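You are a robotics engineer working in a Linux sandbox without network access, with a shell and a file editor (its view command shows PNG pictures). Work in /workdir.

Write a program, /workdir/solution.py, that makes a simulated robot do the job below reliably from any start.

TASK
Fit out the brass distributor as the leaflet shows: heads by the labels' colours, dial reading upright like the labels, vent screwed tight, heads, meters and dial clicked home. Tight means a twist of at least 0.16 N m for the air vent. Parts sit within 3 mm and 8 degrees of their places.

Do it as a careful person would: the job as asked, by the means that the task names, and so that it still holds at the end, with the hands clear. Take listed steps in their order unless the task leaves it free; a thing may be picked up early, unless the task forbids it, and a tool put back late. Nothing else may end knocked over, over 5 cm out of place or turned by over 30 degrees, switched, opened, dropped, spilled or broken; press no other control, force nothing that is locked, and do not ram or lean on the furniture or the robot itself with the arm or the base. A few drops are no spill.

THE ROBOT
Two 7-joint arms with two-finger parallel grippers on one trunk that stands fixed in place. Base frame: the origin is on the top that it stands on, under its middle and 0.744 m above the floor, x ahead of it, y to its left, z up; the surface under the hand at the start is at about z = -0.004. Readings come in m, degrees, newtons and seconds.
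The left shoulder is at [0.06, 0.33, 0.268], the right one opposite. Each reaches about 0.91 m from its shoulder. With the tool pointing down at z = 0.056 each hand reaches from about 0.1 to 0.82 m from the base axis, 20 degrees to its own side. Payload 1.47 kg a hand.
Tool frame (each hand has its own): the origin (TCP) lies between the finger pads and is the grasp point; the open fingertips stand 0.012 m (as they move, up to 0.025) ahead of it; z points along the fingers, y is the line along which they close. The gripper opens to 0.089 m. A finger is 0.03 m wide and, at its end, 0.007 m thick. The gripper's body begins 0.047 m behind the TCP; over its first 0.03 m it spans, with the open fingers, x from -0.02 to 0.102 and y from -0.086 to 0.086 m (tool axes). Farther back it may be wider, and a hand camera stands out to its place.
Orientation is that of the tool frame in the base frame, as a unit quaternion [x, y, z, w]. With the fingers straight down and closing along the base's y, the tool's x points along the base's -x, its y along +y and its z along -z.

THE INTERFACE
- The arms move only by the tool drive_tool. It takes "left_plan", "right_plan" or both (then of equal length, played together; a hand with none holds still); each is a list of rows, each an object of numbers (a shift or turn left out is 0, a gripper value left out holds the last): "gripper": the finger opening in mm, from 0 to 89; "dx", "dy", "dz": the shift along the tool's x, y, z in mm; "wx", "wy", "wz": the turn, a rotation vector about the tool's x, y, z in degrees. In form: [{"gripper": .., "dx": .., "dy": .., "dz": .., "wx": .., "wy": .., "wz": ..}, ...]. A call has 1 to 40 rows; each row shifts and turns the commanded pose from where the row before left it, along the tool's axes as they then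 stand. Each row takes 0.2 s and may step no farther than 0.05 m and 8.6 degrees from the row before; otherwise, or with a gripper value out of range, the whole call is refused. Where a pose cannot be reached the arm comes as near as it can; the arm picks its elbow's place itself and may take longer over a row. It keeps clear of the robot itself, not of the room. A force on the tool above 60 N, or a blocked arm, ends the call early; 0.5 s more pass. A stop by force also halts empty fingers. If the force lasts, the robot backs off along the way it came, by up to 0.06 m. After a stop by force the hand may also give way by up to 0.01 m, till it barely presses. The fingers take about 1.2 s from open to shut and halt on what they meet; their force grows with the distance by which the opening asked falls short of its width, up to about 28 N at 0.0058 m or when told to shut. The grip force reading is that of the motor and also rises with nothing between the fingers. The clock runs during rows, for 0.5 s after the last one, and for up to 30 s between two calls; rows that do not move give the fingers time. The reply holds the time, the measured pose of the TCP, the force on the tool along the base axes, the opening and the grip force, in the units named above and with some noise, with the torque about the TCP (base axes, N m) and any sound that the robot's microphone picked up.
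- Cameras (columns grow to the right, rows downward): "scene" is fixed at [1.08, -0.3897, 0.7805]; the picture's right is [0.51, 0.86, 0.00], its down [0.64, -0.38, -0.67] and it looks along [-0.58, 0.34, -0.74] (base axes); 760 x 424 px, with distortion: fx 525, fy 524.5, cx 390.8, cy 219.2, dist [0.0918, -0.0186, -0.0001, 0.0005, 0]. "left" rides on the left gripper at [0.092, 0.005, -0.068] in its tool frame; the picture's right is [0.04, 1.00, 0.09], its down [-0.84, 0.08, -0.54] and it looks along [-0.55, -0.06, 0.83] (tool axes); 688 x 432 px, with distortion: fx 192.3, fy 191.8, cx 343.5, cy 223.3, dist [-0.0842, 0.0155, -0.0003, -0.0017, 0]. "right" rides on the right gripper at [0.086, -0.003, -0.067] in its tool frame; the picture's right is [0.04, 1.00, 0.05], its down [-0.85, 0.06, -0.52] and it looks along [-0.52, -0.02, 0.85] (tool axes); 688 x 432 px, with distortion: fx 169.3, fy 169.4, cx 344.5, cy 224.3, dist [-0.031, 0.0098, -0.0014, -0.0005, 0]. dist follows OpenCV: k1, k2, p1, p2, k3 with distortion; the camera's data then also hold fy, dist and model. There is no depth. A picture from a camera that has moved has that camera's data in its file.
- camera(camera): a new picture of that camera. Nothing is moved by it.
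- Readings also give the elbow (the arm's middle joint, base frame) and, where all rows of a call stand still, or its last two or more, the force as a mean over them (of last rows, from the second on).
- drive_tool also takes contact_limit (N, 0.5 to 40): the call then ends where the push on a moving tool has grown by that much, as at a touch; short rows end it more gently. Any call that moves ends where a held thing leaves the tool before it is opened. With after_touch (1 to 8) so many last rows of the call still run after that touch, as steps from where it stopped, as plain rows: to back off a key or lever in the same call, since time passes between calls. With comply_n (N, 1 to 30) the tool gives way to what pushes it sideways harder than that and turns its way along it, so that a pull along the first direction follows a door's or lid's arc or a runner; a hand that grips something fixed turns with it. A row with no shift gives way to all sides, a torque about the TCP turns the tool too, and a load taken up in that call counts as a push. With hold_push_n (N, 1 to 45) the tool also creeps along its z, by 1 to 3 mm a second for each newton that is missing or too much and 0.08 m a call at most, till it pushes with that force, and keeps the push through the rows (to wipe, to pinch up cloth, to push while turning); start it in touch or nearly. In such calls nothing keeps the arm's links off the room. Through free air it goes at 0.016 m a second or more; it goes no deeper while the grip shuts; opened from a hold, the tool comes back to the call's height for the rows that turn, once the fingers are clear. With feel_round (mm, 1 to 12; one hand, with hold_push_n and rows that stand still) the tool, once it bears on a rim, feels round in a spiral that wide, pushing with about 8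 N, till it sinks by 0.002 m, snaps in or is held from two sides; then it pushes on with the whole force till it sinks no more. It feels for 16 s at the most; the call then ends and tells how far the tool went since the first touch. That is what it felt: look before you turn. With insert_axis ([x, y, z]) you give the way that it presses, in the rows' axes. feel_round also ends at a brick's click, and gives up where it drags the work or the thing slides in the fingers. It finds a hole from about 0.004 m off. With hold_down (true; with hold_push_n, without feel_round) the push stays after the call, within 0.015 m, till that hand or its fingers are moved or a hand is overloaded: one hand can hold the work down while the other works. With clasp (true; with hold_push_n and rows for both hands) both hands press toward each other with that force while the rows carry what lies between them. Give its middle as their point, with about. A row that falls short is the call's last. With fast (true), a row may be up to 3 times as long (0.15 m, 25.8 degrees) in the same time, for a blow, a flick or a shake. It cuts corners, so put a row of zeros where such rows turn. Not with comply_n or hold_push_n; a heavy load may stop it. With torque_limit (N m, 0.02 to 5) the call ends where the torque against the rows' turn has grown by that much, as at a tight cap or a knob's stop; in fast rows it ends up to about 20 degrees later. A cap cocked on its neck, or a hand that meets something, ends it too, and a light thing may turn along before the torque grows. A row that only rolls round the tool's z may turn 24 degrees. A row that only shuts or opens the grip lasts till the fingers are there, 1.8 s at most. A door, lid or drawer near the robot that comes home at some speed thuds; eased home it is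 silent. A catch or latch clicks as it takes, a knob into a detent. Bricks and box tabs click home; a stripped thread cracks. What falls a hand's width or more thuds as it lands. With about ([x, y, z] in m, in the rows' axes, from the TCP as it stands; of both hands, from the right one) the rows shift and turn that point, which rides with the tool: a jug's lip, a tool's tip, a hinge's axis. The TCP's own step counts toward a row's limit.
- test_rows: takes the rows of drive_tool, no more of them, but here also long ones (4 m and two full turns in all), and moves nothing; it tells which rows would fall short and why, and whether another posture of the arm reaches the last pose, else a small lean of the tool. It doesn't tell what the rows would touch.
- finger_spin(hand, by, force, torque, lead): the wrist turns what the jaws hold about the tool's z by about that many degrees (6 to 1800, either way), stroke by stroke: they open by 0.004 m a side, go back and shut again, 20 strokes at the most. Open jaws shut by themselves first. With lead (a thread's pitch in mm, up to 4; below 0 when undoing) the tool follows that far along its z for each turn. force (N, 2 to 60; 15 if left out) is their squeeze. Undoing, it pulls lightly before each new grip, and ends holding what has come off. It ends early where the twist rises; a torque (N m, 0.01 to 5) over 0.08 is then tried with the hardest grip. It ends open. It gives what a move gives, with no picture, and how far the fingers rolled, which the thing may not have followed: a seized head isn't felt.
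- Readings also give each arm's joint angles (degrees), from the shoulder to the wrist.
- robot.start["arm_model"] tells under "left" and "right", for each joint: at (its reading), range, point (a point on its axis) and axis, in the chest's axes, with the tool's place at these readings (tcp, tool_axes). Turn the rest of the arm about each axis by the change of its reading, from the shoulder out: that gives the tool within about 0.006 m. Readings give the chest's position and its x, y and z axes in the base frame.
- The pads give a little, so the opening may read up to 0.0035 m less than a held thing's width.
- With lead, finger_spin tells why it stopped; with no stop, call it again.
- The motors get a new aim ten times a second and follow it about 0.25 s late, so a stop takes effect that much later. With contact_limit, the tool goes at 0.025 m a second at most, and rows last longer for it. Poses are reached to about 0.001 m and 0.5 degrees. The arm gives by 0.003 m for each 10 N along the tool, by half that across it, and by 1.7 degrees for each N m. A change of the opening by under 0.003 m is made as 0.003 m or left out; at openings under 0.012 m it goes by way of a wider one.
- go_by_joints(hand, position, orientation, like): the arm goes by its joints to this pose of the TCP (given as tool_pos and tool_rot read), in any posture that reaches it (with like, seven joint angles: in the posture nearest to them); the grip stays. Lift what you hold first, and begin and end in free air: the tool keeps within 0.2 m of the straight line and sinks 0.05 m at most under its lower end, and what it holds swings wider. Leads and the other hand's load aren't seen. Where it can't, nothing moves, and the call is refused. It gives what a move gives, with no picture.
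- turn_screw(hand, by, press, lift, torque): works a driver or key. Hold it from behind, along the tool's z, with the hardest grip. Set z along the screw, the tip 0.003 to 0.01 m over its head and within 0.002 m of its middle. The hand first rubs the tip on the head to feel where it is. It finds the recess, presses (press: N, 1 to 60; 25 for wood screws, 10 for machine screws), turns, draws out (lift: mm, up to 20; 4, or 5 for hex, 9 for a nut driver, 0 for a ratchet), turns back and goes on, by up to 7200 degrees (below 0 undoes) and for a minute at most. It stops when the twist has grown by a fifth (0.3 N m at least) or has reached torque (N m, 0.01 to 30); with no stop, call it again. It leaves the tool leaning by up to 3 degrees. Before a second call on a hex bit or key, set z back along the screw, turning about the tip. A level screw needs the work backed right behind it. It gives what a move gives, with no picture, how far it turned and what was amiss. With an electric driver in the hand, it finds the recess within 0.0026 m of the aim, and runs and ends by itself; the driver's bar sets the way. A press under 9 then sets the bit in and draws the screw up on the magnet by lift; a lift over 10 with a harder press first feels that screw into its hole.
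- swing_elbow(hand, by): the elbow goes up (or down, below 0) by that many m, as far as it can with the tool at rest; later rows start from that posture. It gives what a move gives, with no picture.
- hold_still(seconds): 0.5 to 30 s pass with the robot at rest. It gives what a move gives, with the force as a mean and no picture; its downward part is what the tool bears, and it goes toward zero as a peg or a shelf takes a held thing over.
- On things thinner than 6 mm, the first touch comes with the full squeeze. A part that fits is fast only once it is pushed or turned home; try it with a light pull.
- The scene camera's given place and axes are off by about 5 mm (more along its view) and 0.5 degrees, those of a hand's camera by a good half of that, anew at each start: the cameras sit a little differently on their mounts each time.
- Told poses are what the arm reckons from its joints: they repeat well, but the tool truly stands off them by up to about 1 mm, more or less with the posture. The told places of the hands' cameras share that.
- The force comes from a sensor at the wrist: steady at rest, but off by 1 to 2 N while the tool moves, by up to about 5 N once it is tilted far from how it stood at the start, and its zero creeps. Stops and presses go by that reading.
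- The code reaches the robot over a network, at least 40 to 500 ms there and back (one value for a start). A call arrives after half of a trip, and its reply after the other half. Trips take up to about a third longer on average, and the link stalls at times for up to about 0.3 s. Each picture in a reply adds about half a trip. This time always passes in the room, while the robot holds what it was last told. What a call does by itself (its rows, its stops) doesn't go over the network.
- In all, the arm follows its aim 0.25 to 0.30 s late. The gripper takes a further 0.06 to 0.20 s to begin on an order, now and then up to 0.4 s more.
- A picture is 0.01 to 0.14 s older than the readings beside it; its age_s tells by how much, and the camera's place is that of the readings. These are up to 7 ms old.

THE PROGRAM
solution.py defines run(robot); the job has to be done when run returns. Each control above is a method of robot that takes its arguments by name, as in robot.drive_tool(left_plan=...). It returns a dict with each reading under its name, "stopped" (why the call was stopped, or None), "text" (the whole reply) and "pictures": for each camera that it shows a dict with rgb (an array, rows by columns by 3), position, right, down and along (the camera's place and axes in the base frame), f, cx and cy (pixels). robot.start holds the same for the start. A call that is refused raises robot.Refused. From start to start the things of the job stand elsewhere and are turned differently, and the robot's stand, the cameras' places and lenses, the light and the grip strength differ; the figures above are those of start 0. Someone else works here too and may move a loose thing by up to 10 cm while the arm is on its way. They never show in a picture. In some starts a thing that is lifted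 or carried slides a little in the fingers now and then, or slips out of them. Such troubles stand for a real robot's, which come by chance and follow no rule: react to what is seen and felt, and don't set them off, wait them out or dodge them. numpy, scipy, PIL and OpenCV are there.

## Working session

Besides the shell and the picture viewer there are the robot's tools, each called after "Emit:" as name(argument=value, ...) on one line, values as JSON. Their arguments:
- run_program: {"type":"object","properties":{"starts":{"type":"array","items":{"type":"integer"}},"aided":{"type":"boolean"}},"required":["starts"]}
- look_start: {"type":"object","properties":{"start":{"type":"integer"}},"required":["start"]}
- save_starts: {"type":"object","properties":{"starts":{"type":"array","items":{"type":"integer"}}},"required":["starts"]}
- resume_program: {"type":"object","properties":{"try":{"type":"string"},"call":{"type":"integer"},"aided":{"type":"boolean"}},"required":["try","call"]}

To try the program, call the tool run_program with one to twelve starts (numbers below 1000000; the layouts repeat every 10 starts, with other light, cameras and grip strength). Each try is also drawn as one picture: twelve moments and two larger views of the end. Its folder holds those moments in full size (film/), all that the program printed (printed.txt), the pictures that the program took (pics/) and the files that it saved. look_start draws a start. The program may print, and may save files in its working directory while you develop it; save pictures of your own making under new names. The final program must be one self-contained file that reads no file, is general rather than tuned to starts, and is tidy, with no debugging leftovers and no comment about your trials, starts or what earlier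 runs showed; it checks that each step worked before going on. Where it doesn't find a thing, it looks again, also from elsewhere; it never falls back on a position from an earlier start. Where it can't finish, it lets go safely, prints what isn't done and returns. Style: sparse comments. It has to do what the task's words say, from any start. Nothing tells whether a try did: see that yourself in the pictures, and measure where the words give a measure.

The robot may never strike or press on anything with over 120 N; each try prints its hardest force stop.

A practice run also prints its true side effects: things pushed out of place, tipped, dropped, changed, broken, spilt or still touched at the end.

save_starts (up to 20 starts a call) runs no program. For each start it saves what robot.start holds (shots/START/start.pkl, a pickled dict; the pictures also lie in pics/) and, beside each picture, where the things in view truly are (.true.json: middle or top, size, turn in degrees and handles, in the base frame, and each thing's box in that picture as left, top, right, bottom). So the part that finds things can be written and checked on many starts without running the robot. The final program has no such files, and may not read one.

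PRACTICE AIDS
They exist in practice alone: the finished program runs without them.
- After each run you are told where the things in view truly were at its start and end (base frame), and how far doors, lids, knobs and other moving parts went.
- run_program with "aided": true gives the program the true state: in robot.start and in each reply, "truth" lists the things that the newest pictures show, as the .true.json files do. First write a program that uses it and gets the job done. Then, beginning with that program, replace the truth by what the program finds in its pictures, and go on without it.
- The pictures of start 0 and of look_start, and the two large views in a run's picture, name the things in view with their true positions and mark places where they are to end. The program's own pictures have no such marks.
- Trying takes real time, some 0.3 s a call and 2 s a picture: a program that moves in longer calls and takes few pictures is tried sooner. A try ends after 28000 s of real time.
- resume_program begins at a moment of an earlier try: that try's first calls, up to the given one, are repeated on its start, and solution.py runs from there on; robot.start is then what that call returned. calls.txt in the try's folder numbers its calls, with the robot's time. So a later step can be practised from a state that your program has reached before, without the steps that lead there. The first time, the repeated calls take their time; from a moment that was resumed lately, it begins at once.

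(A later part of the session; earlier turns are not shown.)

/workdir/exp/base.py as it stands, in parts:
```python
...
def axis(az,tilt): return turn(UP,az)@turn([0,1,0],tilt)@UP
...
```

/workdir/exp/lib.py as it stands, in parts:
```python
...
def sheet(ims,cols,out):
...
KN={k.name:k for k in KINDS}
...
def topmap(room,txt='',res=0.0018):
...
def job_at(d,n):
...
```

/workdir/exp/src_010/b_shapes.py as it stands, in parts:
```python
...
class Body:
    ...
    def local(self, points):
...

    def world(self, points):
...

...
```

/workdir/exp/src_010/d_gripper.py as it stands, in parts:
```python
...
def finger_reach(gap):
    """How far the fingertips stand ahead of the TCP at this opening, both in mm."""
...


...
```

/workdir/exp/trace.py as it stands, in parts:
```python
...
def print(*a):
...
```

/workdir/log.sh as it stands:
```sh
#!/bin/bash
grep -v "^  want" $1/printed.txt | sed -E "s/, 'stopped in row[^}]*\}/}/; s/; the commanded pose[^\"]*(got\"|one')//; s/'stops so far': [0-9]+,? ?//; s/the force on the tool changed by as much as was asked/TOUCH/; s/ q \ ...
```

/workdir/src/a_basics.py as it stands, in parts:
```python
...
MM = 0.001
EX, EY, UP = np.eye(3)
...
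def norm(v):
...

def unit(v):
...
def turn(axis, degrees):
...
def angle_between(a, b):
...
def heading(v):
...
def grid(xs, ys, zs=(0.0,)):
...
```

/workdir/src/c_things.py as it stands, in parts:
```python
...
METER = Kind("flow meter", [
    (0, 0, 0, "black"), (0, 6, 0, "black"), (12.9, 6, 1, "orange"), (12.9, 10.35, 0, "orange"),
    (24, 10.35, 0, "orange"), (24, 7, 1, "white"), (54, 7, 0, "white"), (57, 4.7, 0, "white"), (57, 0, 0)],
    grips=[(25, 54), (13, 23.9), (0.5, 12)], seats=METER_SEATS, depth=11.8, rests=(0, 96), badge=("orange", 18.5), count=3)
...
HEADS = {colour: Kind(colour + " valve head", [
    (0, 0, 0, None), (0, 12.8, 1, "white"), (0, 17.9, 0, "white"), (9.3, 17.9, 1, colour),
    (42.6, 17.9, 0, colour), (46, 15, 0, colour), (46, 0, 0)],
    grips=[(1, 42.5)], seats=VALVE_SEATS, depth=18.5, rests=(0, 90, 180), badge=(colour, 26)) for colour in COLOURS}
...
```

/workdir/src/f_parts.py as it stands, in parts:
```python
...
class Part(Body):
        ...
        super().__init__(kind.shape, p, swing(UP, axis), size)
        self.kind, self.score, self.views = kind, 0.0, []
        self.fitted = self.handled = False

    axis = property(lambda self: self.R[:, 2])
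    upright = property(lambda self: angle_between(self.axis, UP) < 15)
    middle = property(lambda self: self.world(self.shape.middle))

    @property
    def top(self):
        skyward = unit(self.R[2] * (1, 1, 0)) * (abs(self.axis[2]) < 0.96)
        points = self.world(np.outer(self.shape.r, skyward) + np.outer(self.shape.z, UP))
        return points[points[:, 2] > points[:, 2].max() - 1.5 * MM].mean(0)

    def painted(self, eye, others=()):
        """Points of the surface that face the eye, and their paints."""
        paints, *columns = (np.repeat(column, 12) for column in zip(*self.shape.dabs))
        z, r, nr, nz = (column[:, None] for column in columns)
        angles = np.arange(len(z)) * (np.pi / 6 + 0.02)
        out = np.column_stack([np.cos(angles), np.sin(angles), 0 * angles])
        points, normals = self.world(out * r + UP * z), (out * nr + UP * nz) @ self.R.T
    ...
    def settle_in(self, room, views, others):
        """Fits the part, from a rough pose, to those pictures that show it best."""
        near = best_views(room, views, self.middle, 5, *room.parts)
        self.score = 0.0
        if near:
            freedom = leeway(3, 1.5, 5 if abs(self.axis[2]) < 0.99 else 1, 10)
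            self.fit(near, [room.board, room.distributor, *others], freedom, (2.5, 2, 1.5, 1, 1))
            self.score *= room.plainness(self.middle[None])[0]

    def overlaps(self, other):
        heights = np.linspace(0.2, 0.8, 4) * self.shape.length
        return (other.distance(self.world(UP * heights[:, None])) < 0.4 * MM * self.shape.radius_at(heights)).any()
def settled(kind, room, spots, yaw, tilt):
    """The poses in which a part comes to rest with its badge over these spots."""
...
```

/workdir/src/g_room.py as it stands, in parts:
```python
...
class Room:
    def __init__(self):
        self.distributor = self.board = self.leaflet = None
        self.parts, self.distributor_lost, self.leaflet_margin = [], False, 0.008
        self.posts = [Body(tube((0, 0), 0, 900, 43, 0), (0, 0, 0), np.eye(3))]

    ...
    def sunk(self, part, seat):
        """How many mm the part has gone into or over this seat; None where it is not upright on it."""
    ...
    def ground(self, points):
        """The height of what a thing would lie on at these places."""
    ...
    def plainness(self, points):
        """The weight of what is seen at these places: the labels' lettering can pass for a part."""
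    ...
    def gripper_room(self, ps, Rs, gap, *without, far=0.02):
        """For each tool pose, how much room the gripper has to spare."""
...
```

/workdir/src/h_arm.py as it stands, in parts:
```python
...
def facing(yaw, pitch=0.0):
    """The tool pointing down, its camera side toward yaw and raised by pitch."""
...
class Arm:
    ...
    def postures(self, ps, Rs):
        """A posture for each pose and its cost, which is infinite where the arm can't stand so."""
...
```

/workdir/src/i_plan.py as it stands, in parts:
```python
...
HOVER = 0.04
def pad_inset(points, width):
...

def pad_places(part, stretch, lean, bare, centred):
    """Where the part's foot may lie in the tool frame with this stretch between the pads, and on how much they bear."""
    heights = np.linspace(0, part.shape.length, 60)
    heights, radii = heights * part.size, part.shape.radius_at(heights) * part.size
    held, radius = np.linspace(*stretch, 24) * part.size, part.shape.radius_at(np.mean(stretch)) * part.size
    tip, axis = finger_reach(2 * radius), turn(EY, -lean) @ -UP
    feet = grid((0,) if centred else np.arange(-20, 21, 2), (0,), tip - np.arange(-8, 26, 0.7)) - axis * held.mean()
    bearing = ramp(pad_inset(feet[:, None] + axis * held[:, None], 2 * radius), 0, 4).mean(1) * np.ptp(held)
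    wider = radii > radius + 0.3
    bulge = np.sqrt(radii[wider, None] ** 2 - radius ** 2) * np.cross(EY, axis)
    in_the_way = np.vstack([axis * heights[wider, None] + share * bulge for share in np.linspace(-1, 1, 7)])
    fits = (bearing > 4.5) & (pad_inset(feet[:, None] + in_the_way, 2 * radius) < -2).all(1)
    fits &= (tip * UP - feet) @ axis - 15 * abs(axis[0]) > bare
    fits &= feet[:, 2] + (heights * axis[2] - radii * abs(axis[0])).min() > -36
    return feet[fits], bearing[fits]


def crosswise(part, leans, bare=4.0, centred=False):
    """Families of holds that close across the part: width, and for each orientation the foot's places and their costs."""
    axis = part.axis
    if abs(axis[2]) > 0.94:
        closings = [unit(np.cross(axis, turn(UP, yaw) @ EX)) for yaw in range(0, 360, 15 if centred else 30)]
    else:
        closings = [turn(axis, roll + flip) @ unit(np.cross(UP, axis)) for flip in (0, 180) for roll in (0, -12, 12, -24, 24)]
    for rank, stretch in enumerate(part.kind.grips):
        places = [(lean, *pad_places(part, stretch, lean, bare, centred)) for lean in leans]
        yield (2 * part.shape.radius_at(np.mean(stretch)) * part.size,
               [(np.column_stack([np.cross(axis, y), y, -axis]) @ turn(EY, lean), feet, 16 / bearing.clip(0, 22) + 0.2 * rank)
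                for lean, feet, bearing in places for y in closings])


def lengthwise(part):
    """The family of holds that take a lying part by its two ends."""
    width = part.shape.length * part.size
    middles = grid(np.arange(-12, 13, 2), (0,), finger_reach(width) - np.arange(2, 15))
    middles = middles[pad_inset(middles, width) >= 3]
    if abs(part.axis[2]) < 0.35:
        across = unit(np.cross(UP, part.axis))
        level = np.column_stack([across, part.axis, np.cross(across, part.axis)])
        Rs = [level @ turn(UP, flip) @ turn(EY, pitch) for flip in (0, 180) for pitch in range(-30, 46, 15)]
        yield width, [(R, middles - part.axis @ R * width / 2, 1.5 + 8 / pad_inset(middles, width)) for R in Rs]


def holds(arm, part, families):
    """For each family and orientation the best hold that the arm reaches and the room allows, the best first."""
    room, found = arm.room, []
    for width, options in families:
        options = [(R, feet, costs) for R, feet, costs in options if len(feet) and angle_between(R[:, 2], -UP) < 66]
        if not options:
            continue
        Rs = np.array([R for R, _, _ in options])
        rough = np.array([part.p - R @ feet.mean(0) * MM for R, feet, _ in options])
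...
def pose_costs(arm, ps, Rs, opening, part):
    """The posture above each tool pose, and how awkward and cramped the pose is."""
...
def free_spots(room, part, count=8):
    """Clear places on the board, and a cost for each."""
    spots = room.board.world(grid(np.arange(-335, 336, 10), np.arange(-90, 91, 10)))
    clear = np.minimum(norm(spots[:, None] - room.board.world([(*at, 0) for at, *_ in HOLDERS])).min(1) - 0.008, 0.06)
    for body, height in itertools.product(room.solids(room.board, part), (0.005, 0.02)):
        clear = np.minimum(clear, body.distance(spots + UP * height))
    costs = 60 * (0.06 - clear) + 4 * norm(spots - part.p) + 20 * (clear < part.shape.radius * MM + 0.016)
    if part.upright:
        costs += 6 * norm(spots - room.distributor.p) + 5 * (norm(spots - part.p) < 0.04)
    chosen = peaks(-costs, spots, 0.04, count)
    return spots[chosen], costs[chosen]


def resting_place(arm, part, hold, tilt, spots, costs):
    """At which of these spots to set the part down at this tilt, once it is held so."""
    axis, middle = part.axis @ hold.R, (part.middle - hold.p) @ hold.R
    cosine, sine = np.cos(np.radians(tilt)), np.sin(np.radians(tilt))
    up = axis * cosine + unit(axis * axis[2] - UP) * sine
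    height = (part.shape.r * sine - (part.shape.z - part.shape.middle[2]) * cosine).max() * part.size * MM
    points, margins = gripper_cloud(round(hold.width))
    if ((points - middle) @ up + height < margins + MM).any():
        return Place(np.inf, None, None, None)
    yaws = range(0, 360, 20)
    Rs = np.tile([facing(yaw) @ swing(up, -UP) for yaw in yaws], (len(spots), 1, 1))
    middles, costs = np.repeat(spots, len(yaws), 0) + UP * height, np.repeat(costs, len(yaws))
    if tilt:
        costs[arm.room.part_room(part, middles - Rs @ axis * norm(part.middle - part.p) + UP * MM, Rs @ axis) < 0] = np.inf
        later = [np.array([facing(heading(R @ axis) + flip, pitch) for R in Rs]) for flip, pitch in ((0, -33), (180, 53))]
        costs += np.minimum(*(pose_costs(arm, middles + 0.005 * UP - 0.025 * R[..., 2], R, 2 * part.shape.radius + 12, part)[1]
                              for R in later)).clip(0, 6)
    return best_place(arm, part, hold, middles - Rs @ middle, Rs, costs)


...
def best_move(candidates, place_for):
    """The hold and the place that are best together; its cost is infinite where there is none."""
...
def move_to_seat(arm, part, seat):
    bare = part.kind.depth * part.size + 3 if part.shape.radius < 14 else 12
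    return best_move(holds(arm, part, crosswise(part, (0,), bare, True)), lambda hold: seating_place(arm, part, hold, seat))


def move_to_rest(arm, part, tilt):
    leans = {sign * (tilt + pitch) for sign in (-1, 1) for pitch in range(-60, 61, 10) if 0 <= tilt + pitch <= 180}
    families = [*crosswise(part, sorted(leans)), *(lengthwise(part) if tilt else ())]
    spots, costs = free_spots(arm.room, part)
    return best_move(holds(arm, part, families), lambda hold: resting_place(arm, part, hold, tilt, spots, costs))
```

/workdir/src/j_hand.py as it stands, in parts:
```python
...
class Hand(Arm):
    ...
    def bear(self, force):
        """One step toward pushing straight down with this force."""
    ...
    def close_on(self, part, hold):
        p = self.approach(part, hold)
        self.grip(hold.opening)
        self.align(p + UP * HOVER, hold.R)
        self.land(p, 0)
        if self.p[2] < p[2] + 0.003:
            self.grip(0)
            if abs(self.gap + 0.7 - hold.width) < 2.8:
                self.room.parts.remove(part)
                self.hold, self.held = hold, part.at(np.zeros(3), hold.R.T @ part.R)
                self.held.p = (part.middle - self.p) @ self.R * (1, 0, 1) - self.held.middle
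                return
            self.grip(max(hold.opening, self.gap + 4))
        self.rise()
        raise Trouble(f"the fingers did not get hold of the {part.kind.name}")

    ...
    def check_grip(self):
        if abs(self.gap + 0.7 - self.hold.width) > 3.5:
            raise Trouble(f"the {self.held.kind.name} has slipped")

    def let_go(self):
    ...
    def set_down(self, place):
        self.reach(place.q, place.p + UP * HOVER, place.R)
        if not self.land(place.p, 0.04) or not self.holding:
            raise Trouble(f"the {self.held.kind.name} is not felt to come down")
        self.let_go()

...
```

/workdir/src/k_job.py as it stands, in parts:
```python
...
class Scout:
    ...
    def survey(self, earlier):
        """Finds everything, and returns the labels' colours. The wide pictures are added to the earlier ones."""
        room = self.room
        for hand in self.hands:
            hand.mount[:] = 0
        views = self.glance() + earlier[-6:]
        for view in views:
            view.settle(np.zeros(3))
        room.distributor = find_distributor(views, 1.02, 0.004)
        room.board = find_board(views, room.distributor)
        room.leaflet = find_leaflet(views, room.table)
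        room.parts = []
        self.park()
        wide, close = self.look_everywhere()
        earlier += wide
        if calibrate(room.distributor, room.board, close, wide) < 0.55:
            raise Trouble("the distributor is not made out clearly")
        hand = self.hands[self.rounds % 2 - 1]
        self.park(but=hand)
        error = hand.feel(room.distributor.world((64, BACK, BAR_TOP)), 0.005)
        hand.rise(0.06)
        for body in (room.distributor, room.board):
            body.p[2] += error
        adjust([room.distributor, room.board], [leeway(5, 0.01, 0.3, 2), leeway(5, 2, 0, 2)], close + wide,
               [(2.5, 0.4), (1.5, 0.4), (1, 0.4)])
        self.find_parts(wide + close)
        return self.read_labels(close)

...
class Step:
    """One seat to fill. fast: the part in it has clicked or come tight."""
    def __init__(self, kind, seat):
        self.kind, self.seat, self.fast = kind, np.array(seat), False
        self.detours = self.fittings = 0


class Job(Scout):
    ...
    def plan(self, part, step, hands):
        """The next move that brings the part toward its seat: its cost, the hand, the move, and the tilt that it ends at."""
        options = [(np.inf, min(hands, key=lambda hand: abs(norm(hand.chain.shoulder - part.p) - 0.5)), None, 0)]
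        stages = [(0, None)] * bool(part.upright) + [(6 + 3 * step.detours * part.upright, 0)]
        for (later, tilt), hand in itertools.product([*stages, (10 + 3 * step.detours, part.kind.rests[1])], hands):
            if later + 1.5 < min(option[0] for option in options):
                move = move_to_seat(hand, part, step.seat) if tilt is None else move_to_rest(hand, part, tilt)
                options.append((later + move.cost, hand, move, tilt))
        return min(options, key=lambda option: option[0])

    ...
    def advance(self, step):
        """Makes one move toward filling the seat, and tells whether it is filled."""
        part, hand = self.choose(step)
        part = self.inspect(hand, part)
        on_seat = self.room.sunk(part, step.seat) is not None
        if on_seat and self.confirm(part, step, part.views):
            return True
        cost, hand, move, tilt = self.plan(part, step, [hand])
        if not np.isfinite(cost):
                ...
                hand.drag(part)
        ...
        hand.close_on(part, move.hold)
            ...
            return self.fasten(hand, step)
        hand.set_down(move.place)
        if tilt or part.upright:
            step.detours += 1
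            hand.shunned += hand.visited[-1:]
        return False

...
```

View /workdir/v/a.png

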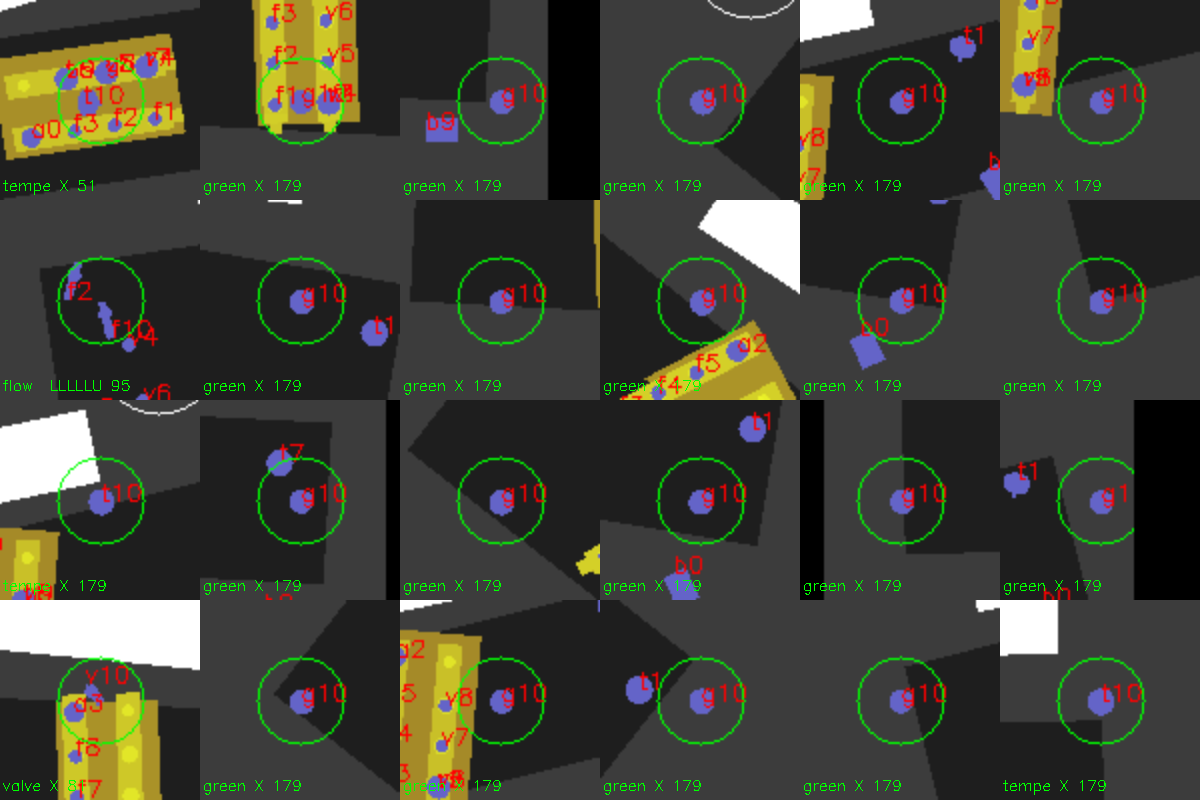

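```bash
cd /workdir && export OMP_NUM_THREADS=1 OPENBLAS_NUM_THREADS=1; cat > exp/sub.py <<'E'
def sub(f,a,b):
    f='/workdir/src/'+f; s=open(f).read(); assert s.count(a)==1,(f,a,s.count(a)); open(f,'w').write(s.replace(a,b))
E
python3 - <<'E'
exec(open('exp/sub.py').read())
sub('i_plan.py','''def pad_places(part, stretch, lean, bare, centred):
    """Where the part's foot may lie in the tool frame with this stretch between the pads, and on how much they bear."""
''','''def at_rest(part, axis, tilt):
    """For a held part that is set down at this tilt: the way up in the tool frame, and the height of its foot in mm."""
    cosine, sine = np.cos(np.radians(tilt)), np.sin(np.radians(tilt))
    return axis * cosine + unit(axis * axis[2] - UP) * sine, (part.shape.r * sine - part.shape.z * cosine).max() * part.size


def pad_places(part, stretch, lean, tilt, bare, centred):
    """Where the part's foot may lie in the tool frame with this stretch between the pads, and on how much they bear.

    With the part set down at this tilt, the fingertips stay bare mm above its lowest point.
    """
''')
sub('i_plan.py',"""    fits &= (tip * UP - feet) @ axis - 15 * abs(axis[0]) > bare
""","""    up, height = at_rest(part, axis, tilt)
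    fits &= (tip * UP - feet) @ up - 15.5 * abs(up[0]) + height > bare
""")
sub('i_plan.py',"def crosswise(part, leans, bare=4.0, centred=False):","def crosswise(part, leans, tilt, bare, centred=False):")
sub('i_plan.py',"lean, bare, centred)) for","lean, tilt, bare, centred)) for")
sub('i_plan.py',"""    cosine, sine = np.cos(np.radians(tilt)), np.sin(np.radians(tilt))
    up = axis * cosine + unit(axis * axis[2] - UP) * sine
    height = (part.shape.r * sine - (part.shape.z - part.shape.middle[2]) * cosine).max() * part.size * MM
""","""    up, height = at_rest(part, axis, tilt)
    height = height * MM + norm(part.middle - part.p) * axis @ up
""")
sub('i_plan.py',"crosswise(part, (0,), bare, True)","crosswise(part, (0,), 0, bare, True)")
sub('i_plan.py',"crosswise(part, sorted(leans))","crosswise(part, sorted(leans), tilt, 1.6 if tilt else 3.6)")
sub('f_parts.py',"""    @property
    def top(self):
        skyward = unit(self.R[2] * (1, 1, 0)) * (abs(self.axis[2]) < 0.96)
        points = self.world(np.outer(self.shape.r, skyward) + np.outer(self.shape.z, UP))
        return""",'''    def ridge(self, side):
        """The part's profile along its upper (1) or lower (-1) side."""
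        skyward = unit(self.R[2] * (1, 1, 0)) * (abs(self.axis[2]) < 0.96)
        return self.world(np.outer(self.shape.r, side * skyward) + np.outer(self.shape.z, UP))

    @property
    def top(self):
        points = self.ridge(1)
        return''')
sub('f_parts.py',"""            self.score *= room.plainness(self.middle[None])[0]
""","""            self.score *= room.plainness(self.middle[None])[0]
            if not self.upright:
                self.p[2] += np.clip((room.ground(self.ridge(-1)) - self.ridge(-1)[:, 2]).max(), 0, 1.5 * MM)
""")
E
cat > exp/t18.py <<'E'
exec(open('/workdir/exp/lib.py').read())
for f,s,im in sum([pickle.load(open('v/bad%d.pkl'%i,'rb')) for i in (1,2)],[]):
    d,n,k,pp,ax=f; j,v=job_at(d,n); room=j.room; kind=KN[k]; p=Part(kind,pp,ax,room.board.size)
    seat=next(s for s in kind.seats[kind is HEADS['green']:] if not any(p.kind is kind and room.sunk(p,np.array(s)) for p in room.parts))
    room.parts.append(p); step=Step(kind,seat); seq=''; info=[]
    for i in range(6):
        c,h,m,t=j.plan(p,step,j.hands)
        if not np.isfinite(c): seq+='X'; break
        if t is None: seq+='S'; break
        info.append((h.name,round(m.cost,1),np.round(p.middle*1000),round(heading(p.axis)),[round(move_to_rest(x,p,0).cost,1) for x in j.hands] if 'LLL' in s else ''))
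        seq+='L' if t else 'U'; step.detours+=bool(t or p.upright); T=m.place.R@m.hold.R.T
        if t or p.upright: h.shunned.append((m.place.p+UP*HOVER,m.place.R))
        p.p,p.R=m.place.p+T@(p.p-m.hold.p),T@p.R
    if seq not in('LUS','US'): print(d,k,round(angle_between(ax,UP)),s,seq,np.round(room.distributor.local(pp)),np.round(room.leaflet.local(pp)),*(info if len(seq)>4 else ()))
E
python3 -W ignore exp/t18.py | sed 's/np.float64//g; s/array//g'
```

```text
010_start0 temperature dial 52 X X [-18.  12.   9.] [-96. -84. 158.]
010_start22 green valve head 180 X X [-91.   9.  52.] [ 53. -89. 256.]
010_start0 flow meter 96 LLLLLU LLLLLL [289. -45.  13.] [-393.  -34.   75.] ('right', (2.5), ([ 521., -352.,   14.]), 14, [inf, inf]) ('right', (2.1), ([ 558., -405.,   14.]), 80, [inf, inf]) ('right', (3.3), ([ 558., -405.,   14.]), 80, [inf, inf]) ('right', (3.5), ([ 558., -405.,   14.]), 80, [inf, inf]) ('right', (3.5), ([ 558., -405.,   14.]), 80, [inf, inf]) ('right', (3.5), ([ 558., -405.,   14.]), 80, [inf, inf])
010_start22 valve insert 82 X X [107.   8.  13.] [ 28. -27.  63.]
010_start4 air vent 90 X X [   3. -341.    6.] [ 254. -200.  359.]
010_start8 valve insert 82 X X [-20.  25.  14.] [ -6. -85. 166.]
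010_start4 valve insert 82 X X [  27. -419.   -2.] [ 339. -216.  370.]
010_start0 valve insert 82 X X [-308.  -48.    7.] [198. -74. 138.]
010_start9 flow meter 96 LLLLLU LLLLLU [-61. 118.  13.] [-256.  -94.  181.] ('right', (4.3), ([ 455., -234.,   16.]), 120, [inf, inf]) ('left', (3.2), ([ 405., -246.,   16.]), 140, [inf, inf]) ('right', (3.2), ([ 405., -246.,   16.]), 140, [inf, inf]) ('left', (3.5), ([ 405., -246.,   16.]), 140, [inf, inf]) ('right', (4.3), ([ 405., -246.,   16.]), 140, [inf, inf]) ('right', (5.7), ([408.,  65.,  16.]), 140, [inf, (5.7)])
```

```bash
cd /workdir && export OMP_NUM_THREADS=1 OPENBLAS_NUM_THREADS=1; cat > exp/t11.py <<'E'
exec(open('/workdir/exp/lib.py').read())
ims=[]
for f,s,im in sum([pickle.load(open('v/bad%d.pkl'%i,'rb')) for i in (1,2)],[]):
    d,n,k,pp,ax=f
    if k[:3] in('air','val'): ims.append(im); print(k,pp)
    if 'LLL' not in s: continue
    j,v=job_at(d,n); room=j.room; h=j.hands[1]
    mid,yaw={'010_start0':((558,-405,14),80),'010_start9':((405,-246,16),140)}[d]
    ps,Rs=settled(METER,room,np.array([mid])*MM-turn(UP,yaw)@EX*0.01,yaw,96); p=Part(METER,ps[0],Rs[0][:,2],room.board.size); room.parts.append(p); ims.append(topmap(room,'',0.003))
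    for width,options in list(crosswise(p,[-60,-50,50,60],0,3.6))[:1]:
      for R,feet,costs in options:
        if abs(R[2,1])<0.05 and angle_between(R[:,2],-UP)<70 and len(feet):
            ps=p.p-feet@R.T*MM; st=h.postures(ps[:1],R[None])[1],h.postures(ps[:1]+UP*HOVER,R[None])[1]
            corners = grid((-15.5, 15.5), (-width / 2 - 7, width / 2 + 7), (finger_reach(width),)) * MM
            lowest = ps[:, None] + corners @ R.T; ok=(lowest[..., 2] - room.ground(lowest)).min(1)
            print(round(width),'lean',round(np.degrees(np.arctan2(p.axis@R[:,0],-p.axis@R[:,2]))),len(feet),st,'ground %.1f'%(ok.max()*1000),'room %.1f'%(room.gripper_room(ps,R,width,p).max()*1000),(p.middle-room.board.p)[2])
sheet(ims,4,'v/a.png')
E
python3 -W ignore exp/t11.py
```

```text
14 lean -60 356 (array([0.123]), array([0.114])) ground 2.1 room 2.1 0.009799968447847415
14 lean -50 388 (array([0.159]), array([0.153])) ground 3.0 room 3.0 0.009799968447847415
14 lean 50 388 (array([0.258]), array([0.142])) ground 3.0 room -8.2 0.009799968447847415
14 lean 60 356 (array([0.117]), array([0.109])) ground 2.1 room -4.7 0.009799968447847415
valve insert [0.363 0.061 0.017]
air vent [0.815 0.193 0.015]
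valve insert [ 0.634 -0.092  0.031]
valve insert [0.474 0.067 0.015]
valve insert [0.876 0.255 0.007]
valve insert [0.401 0.229 0.012]
15 lean -60 365 (array([0.591]), array([0.5])) ground 2.4 room 2.4 0.010182644068254117
15 lean -50 395 (array([1.011]), array([0.444])) ground 3.3 room -5.7 0.010182644068254117
15 lean 50 395 (array([inf]), array([0.968])) ground 3.3 room -15.8 0.010182644068254117
15 lean 60 365 (array([0.524]), array([0.386])) ground 2.4 room -6.2 0.010182644068254117
```

View /workdir/v/a.png

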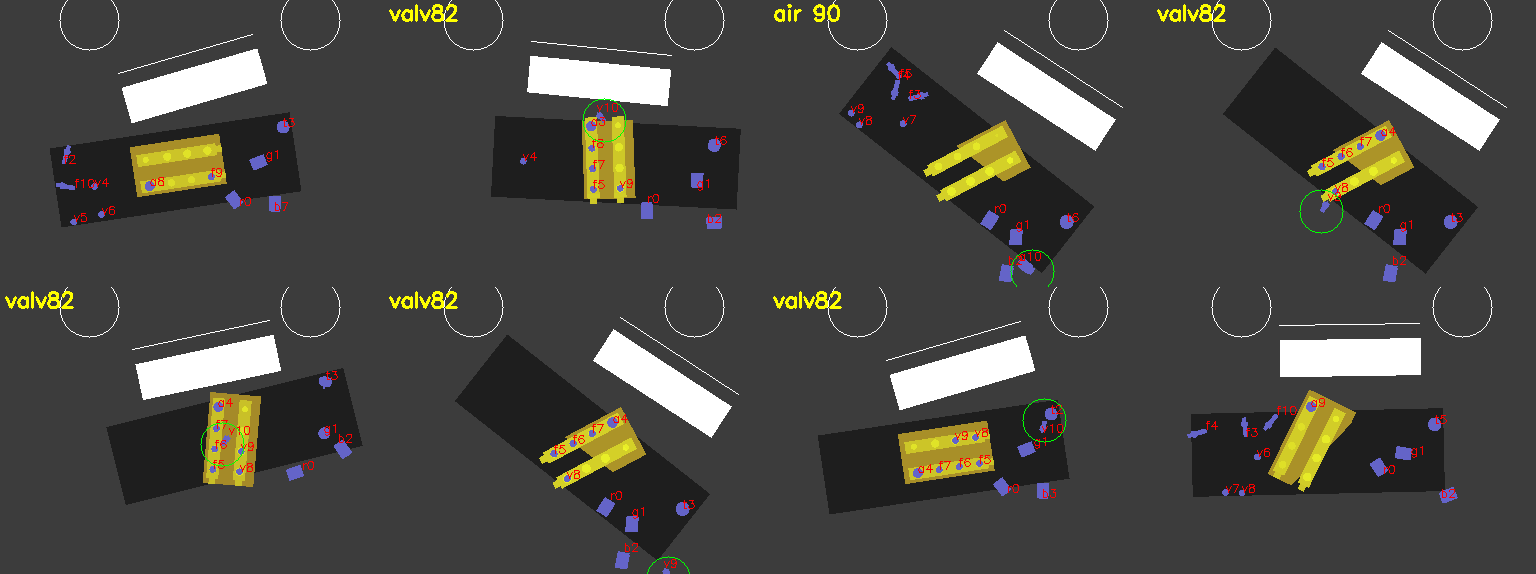

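```bash
cd /workdir && export OMP_NUM_THREADS=1 OPENBLAS_NUM_THREADS=1; python3 - <<'E'
exec(open('exp/sub.py').read())
s=open('src/i_plan.py').read()
a=s.index('def lengthwise'); b=s.index('def holds')
s=s[:a]+'''def lengthwise(part, slants):
    """Families of holds that take a lying part by its ends or at a slant to them; it may turn as the fingers close."""
    across = unit(np.cross(UP, part.axis))
    along = part.axis if abs(part.axis[2]) < 0.35 else np.cross(across, UP)
    for slant in slants if abs(part.axis[2]) < 0.9 else ():
        level = np.column_stack([across, along, np.cross(across, along)]) @ turn(UP, slant)
        cosine = part.axis @ level[:, 1]
        ends = (np.outer((-1, 1), part.shape.r) * np.sqrt(abs(1 - cosine ** 2)) + part.shape.z * cosine) * part.size
        width, foot = np.ptp(ends), (part.p - part.middle) / MM
        foot -= level[:, 1] * (foot @ level[:, 1] + ends.min() + width / 2)
        middles = grid(np.arange(-12, 13, 2), (0,), finger_reach(width) - np.arange(2, 15))
        middles = middles[pad_inset(middles, width) >= 3]
        Rs = [level @ turn(UP, flip) @ turn(EY, pitch) for flip in (0, 180) for pitch in range(-30, 46, 15)]
        yield width, [(R, middles + foot @ R, 1.5 + 8 / pad_inset(middles, width)) for R in Rs]


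'''+s[b:]
open('src/i_plan.py','w').write(s)
sub('i_plan.py',"""    families = [*crosswise(part, sorted(leans), tilt, 1.6 if tilt else 3.6), *(lengthwise(part) if tilt else ())]
    spots, costs = free_spots(arm.room, part)
    return best_move(holds(arm, part, families), lambda hold: resting_place(arm, part, hold, tilt, spots, costs))
""","""    families = [*crosswise(part, sorted(leans), tilt, 1.6 if tilt else 3.6), *lengthwise(part, (0,) if tilt else ())]
    spots, costs = free_spots(arm.room, part)
    place_for = functools.partial(resting_place, arm, part, tilt=tilt, spots=spots, costs=costs)
    move = best_move(holds(arm, part, families), place_for)
    if tilt and not move.hold:
        move = best_move(holds(arm, part, lengthwise(part, range(-75, 76, 15))), place_for)
        move = move._replace(cost=move.cost + 5)
    return move
""")
sub('i_plan.py',"""    if tilt:
        costs[arm""","""    if 0 < tilt < 180:
        costs[arm""")
sub('i_plan.py',"""        later = [np.array([facing(heading(R @ axis) + flip, pitch) for R in Rs]) for flip, pitch in ((0, -33), (180, 53))]
        costs += np.minimum(*(pose_costs(arm, middles + 0.005 * UP - 0.025 * R[..., 2], R, 2 * part.shape.radius + 12, part)[1]
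                              for R in later)).clip(0, 6)
""","""        costs += standing_up_costs(arm, part, middles, Rs @ axis, tilt).clip(0, 8)
""")
sub('i_plan.py','''def resting_place(''','''def standing_up_costs(arm, part, middles, axes, tilt):
    """For each pose of the lying part, how hard it would be to come at it from its top end."""
    grips = middles + axes * (np.mean(part.kind.grips[0]) - part.shape.middle[2]) * MM
    costs = []
    for flip, pitch in ((0, 57 - tilt), (180, tilt - 45)):
        Rs = np.array([facing(heading(axis) + flip, pitch) for axis in axes])
        costs.append(pose_costs(arm, grips + 0.004 * UP - 0.025 * Rs[..., 2], Rs, 2 * part.shape.radius + 12, part)[1])
    return np.min(costs, 0)


def resting_place(''')
sub('i_plan.py',"""        costs += 6 * norm(spots - room.distributor.p) + 5 * (norm(spots - part.p) < 0.04)
""","""        costs += 6 * norm(spots - room.distributor.p) + 5 * (norm(spots - part.p) < 0.04)
    for spot in room.spots_tried:
        costs += 4 * (norm(spots - spot) < 0.06)
""")
sub('g_room.py',"        self.parts, self.distributor_lost, self.leaflet_margin = [], False, 0.008\n","        self.parts, self.spots_tried = [], []\n        self.distributor_lost, self.leaflet_margin = False, 0.008\n")
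sub('k_job.py',"""        hand.set_down(move.place)
        if tilt or part.upright:
            step.detours += 1
            hand.shunned += hand.visited[-1:]
""","""        laid = hand.set_down(move.place)
        if tilt or part.upright:
            self.room.spots_tried.append(laid.middle)
""")
sub('j_hand.py',"""is not felt to come down")
        self.let_go()""","""is not felt to come down")
        return self.let_go()""")
sub('k_job.py',"""        self.kind, self.seat, self.fast = kind, np.array(seat), False
        self.detours = self.fittings = 0
""","""        self.kind, self.seat, self.fast, self.fittings = kind, np.array(seat), False, 0
""")
sub('k_job.py',"""        stages = [(0, None)] * bool(part.upright) + [(6 + 3 * step.detours * part.upright, 0)]
        for (later, tilt), hand in itertools.product([*stages, (10 + 3 * step.detours, part.kind.rests[1])], hands):
""","""        detour = 3 * len(self.room.spots_tried)
        stages = [(0, None), (6 + detour, 0)] if part.upright else [(6, 0)]
        stages.append((10 + detour, part.kind.rests[1]))
        if part.axis[2] < -0.9:
            stages.append((16 + detour, 180))
        for (later, tilt), hand in itertools.product(stages, hands):
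""")
sub('k_job.py',"""        for hand in self.hands:
            hand.shunned = []
""","""        self.room.spots_tried = []
        for hand in self.hands:
            hand.shunned = []
""")
sub('j_hand.py',"""            if abs(self.gap + 0.7 - hold.width) < 2.8:
                self.room.parts.remove(part)
                self.hold, self.held = hold, part""","""            if abs(self.gap + 0.7 - hold.width) < 2.8 or self.holding and abs(part.axis @ hold.R[:, 1]) > 0.1:
                self.room.parts.remove(part)
                self.hold, self.held = hold._replace(width=self.gap), part""")
sub('j_hand.py',"abs(self.gap + 0.7 - self.hold.width) > 3.5","abs(self.gap - self.hold.width) > 3")
for f in ('t17','t18'):
    s=open('exp/%s.py'%f).read().replace("step.detours+=bool(t or p.upright); ","").replace("h.shunned.append((m.place.p+UP*HOVER,m.place.R))","room.spots_tried.append(m.place.p+T@(p.middle-m.hold.p))"); open('exp/%s.py'%f,'w').write(s)
E
./mk.sh exp/dbg.py; python3 -W ignore exp/t18.py | sed 's/np.float64//g; s/array//g' & python3 -W ignore exp/t17.py 3 240; wait
```

```text
010_start0 temperature dial 52 X X [-18.  12.   9.] [-96. -84. 158.]
010_start22 green valve head 180 X LLUS [-91.   9.  52.] [ 53. -89. 256.]
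010_start22 valve insert 82 X X [107.   8.  13.] [ 28. -27.  63.]
010_start8 valve insert 82 X X [-20.  25.  14.] [ -6. -85. 166.]
010_start4 valve insert 82 X X [  27. -419.   -2.] [ 339. -216.  370.]
010_start0 valve insert 82 X X [-308.  -48.    7.] [198. -74. 138.]
('air v', 90) {'LUS': 2, 'US': 8}
('flow ', 96) {'LUS': 8, 'US': 3}
('green', 90) {'US': 8, 'LUS': 1}
('green', 180) {'LUS': 9}
('tempe', 52) {'US': 4}
('tempe', 90) {'US': 4, 'LUS': 3}
('tempe', 180) {'LUS': 8, 'LLUS': 1}
('valve', 82) {'LUS': 3, 'US': 17, 'LLUS': 3}
```

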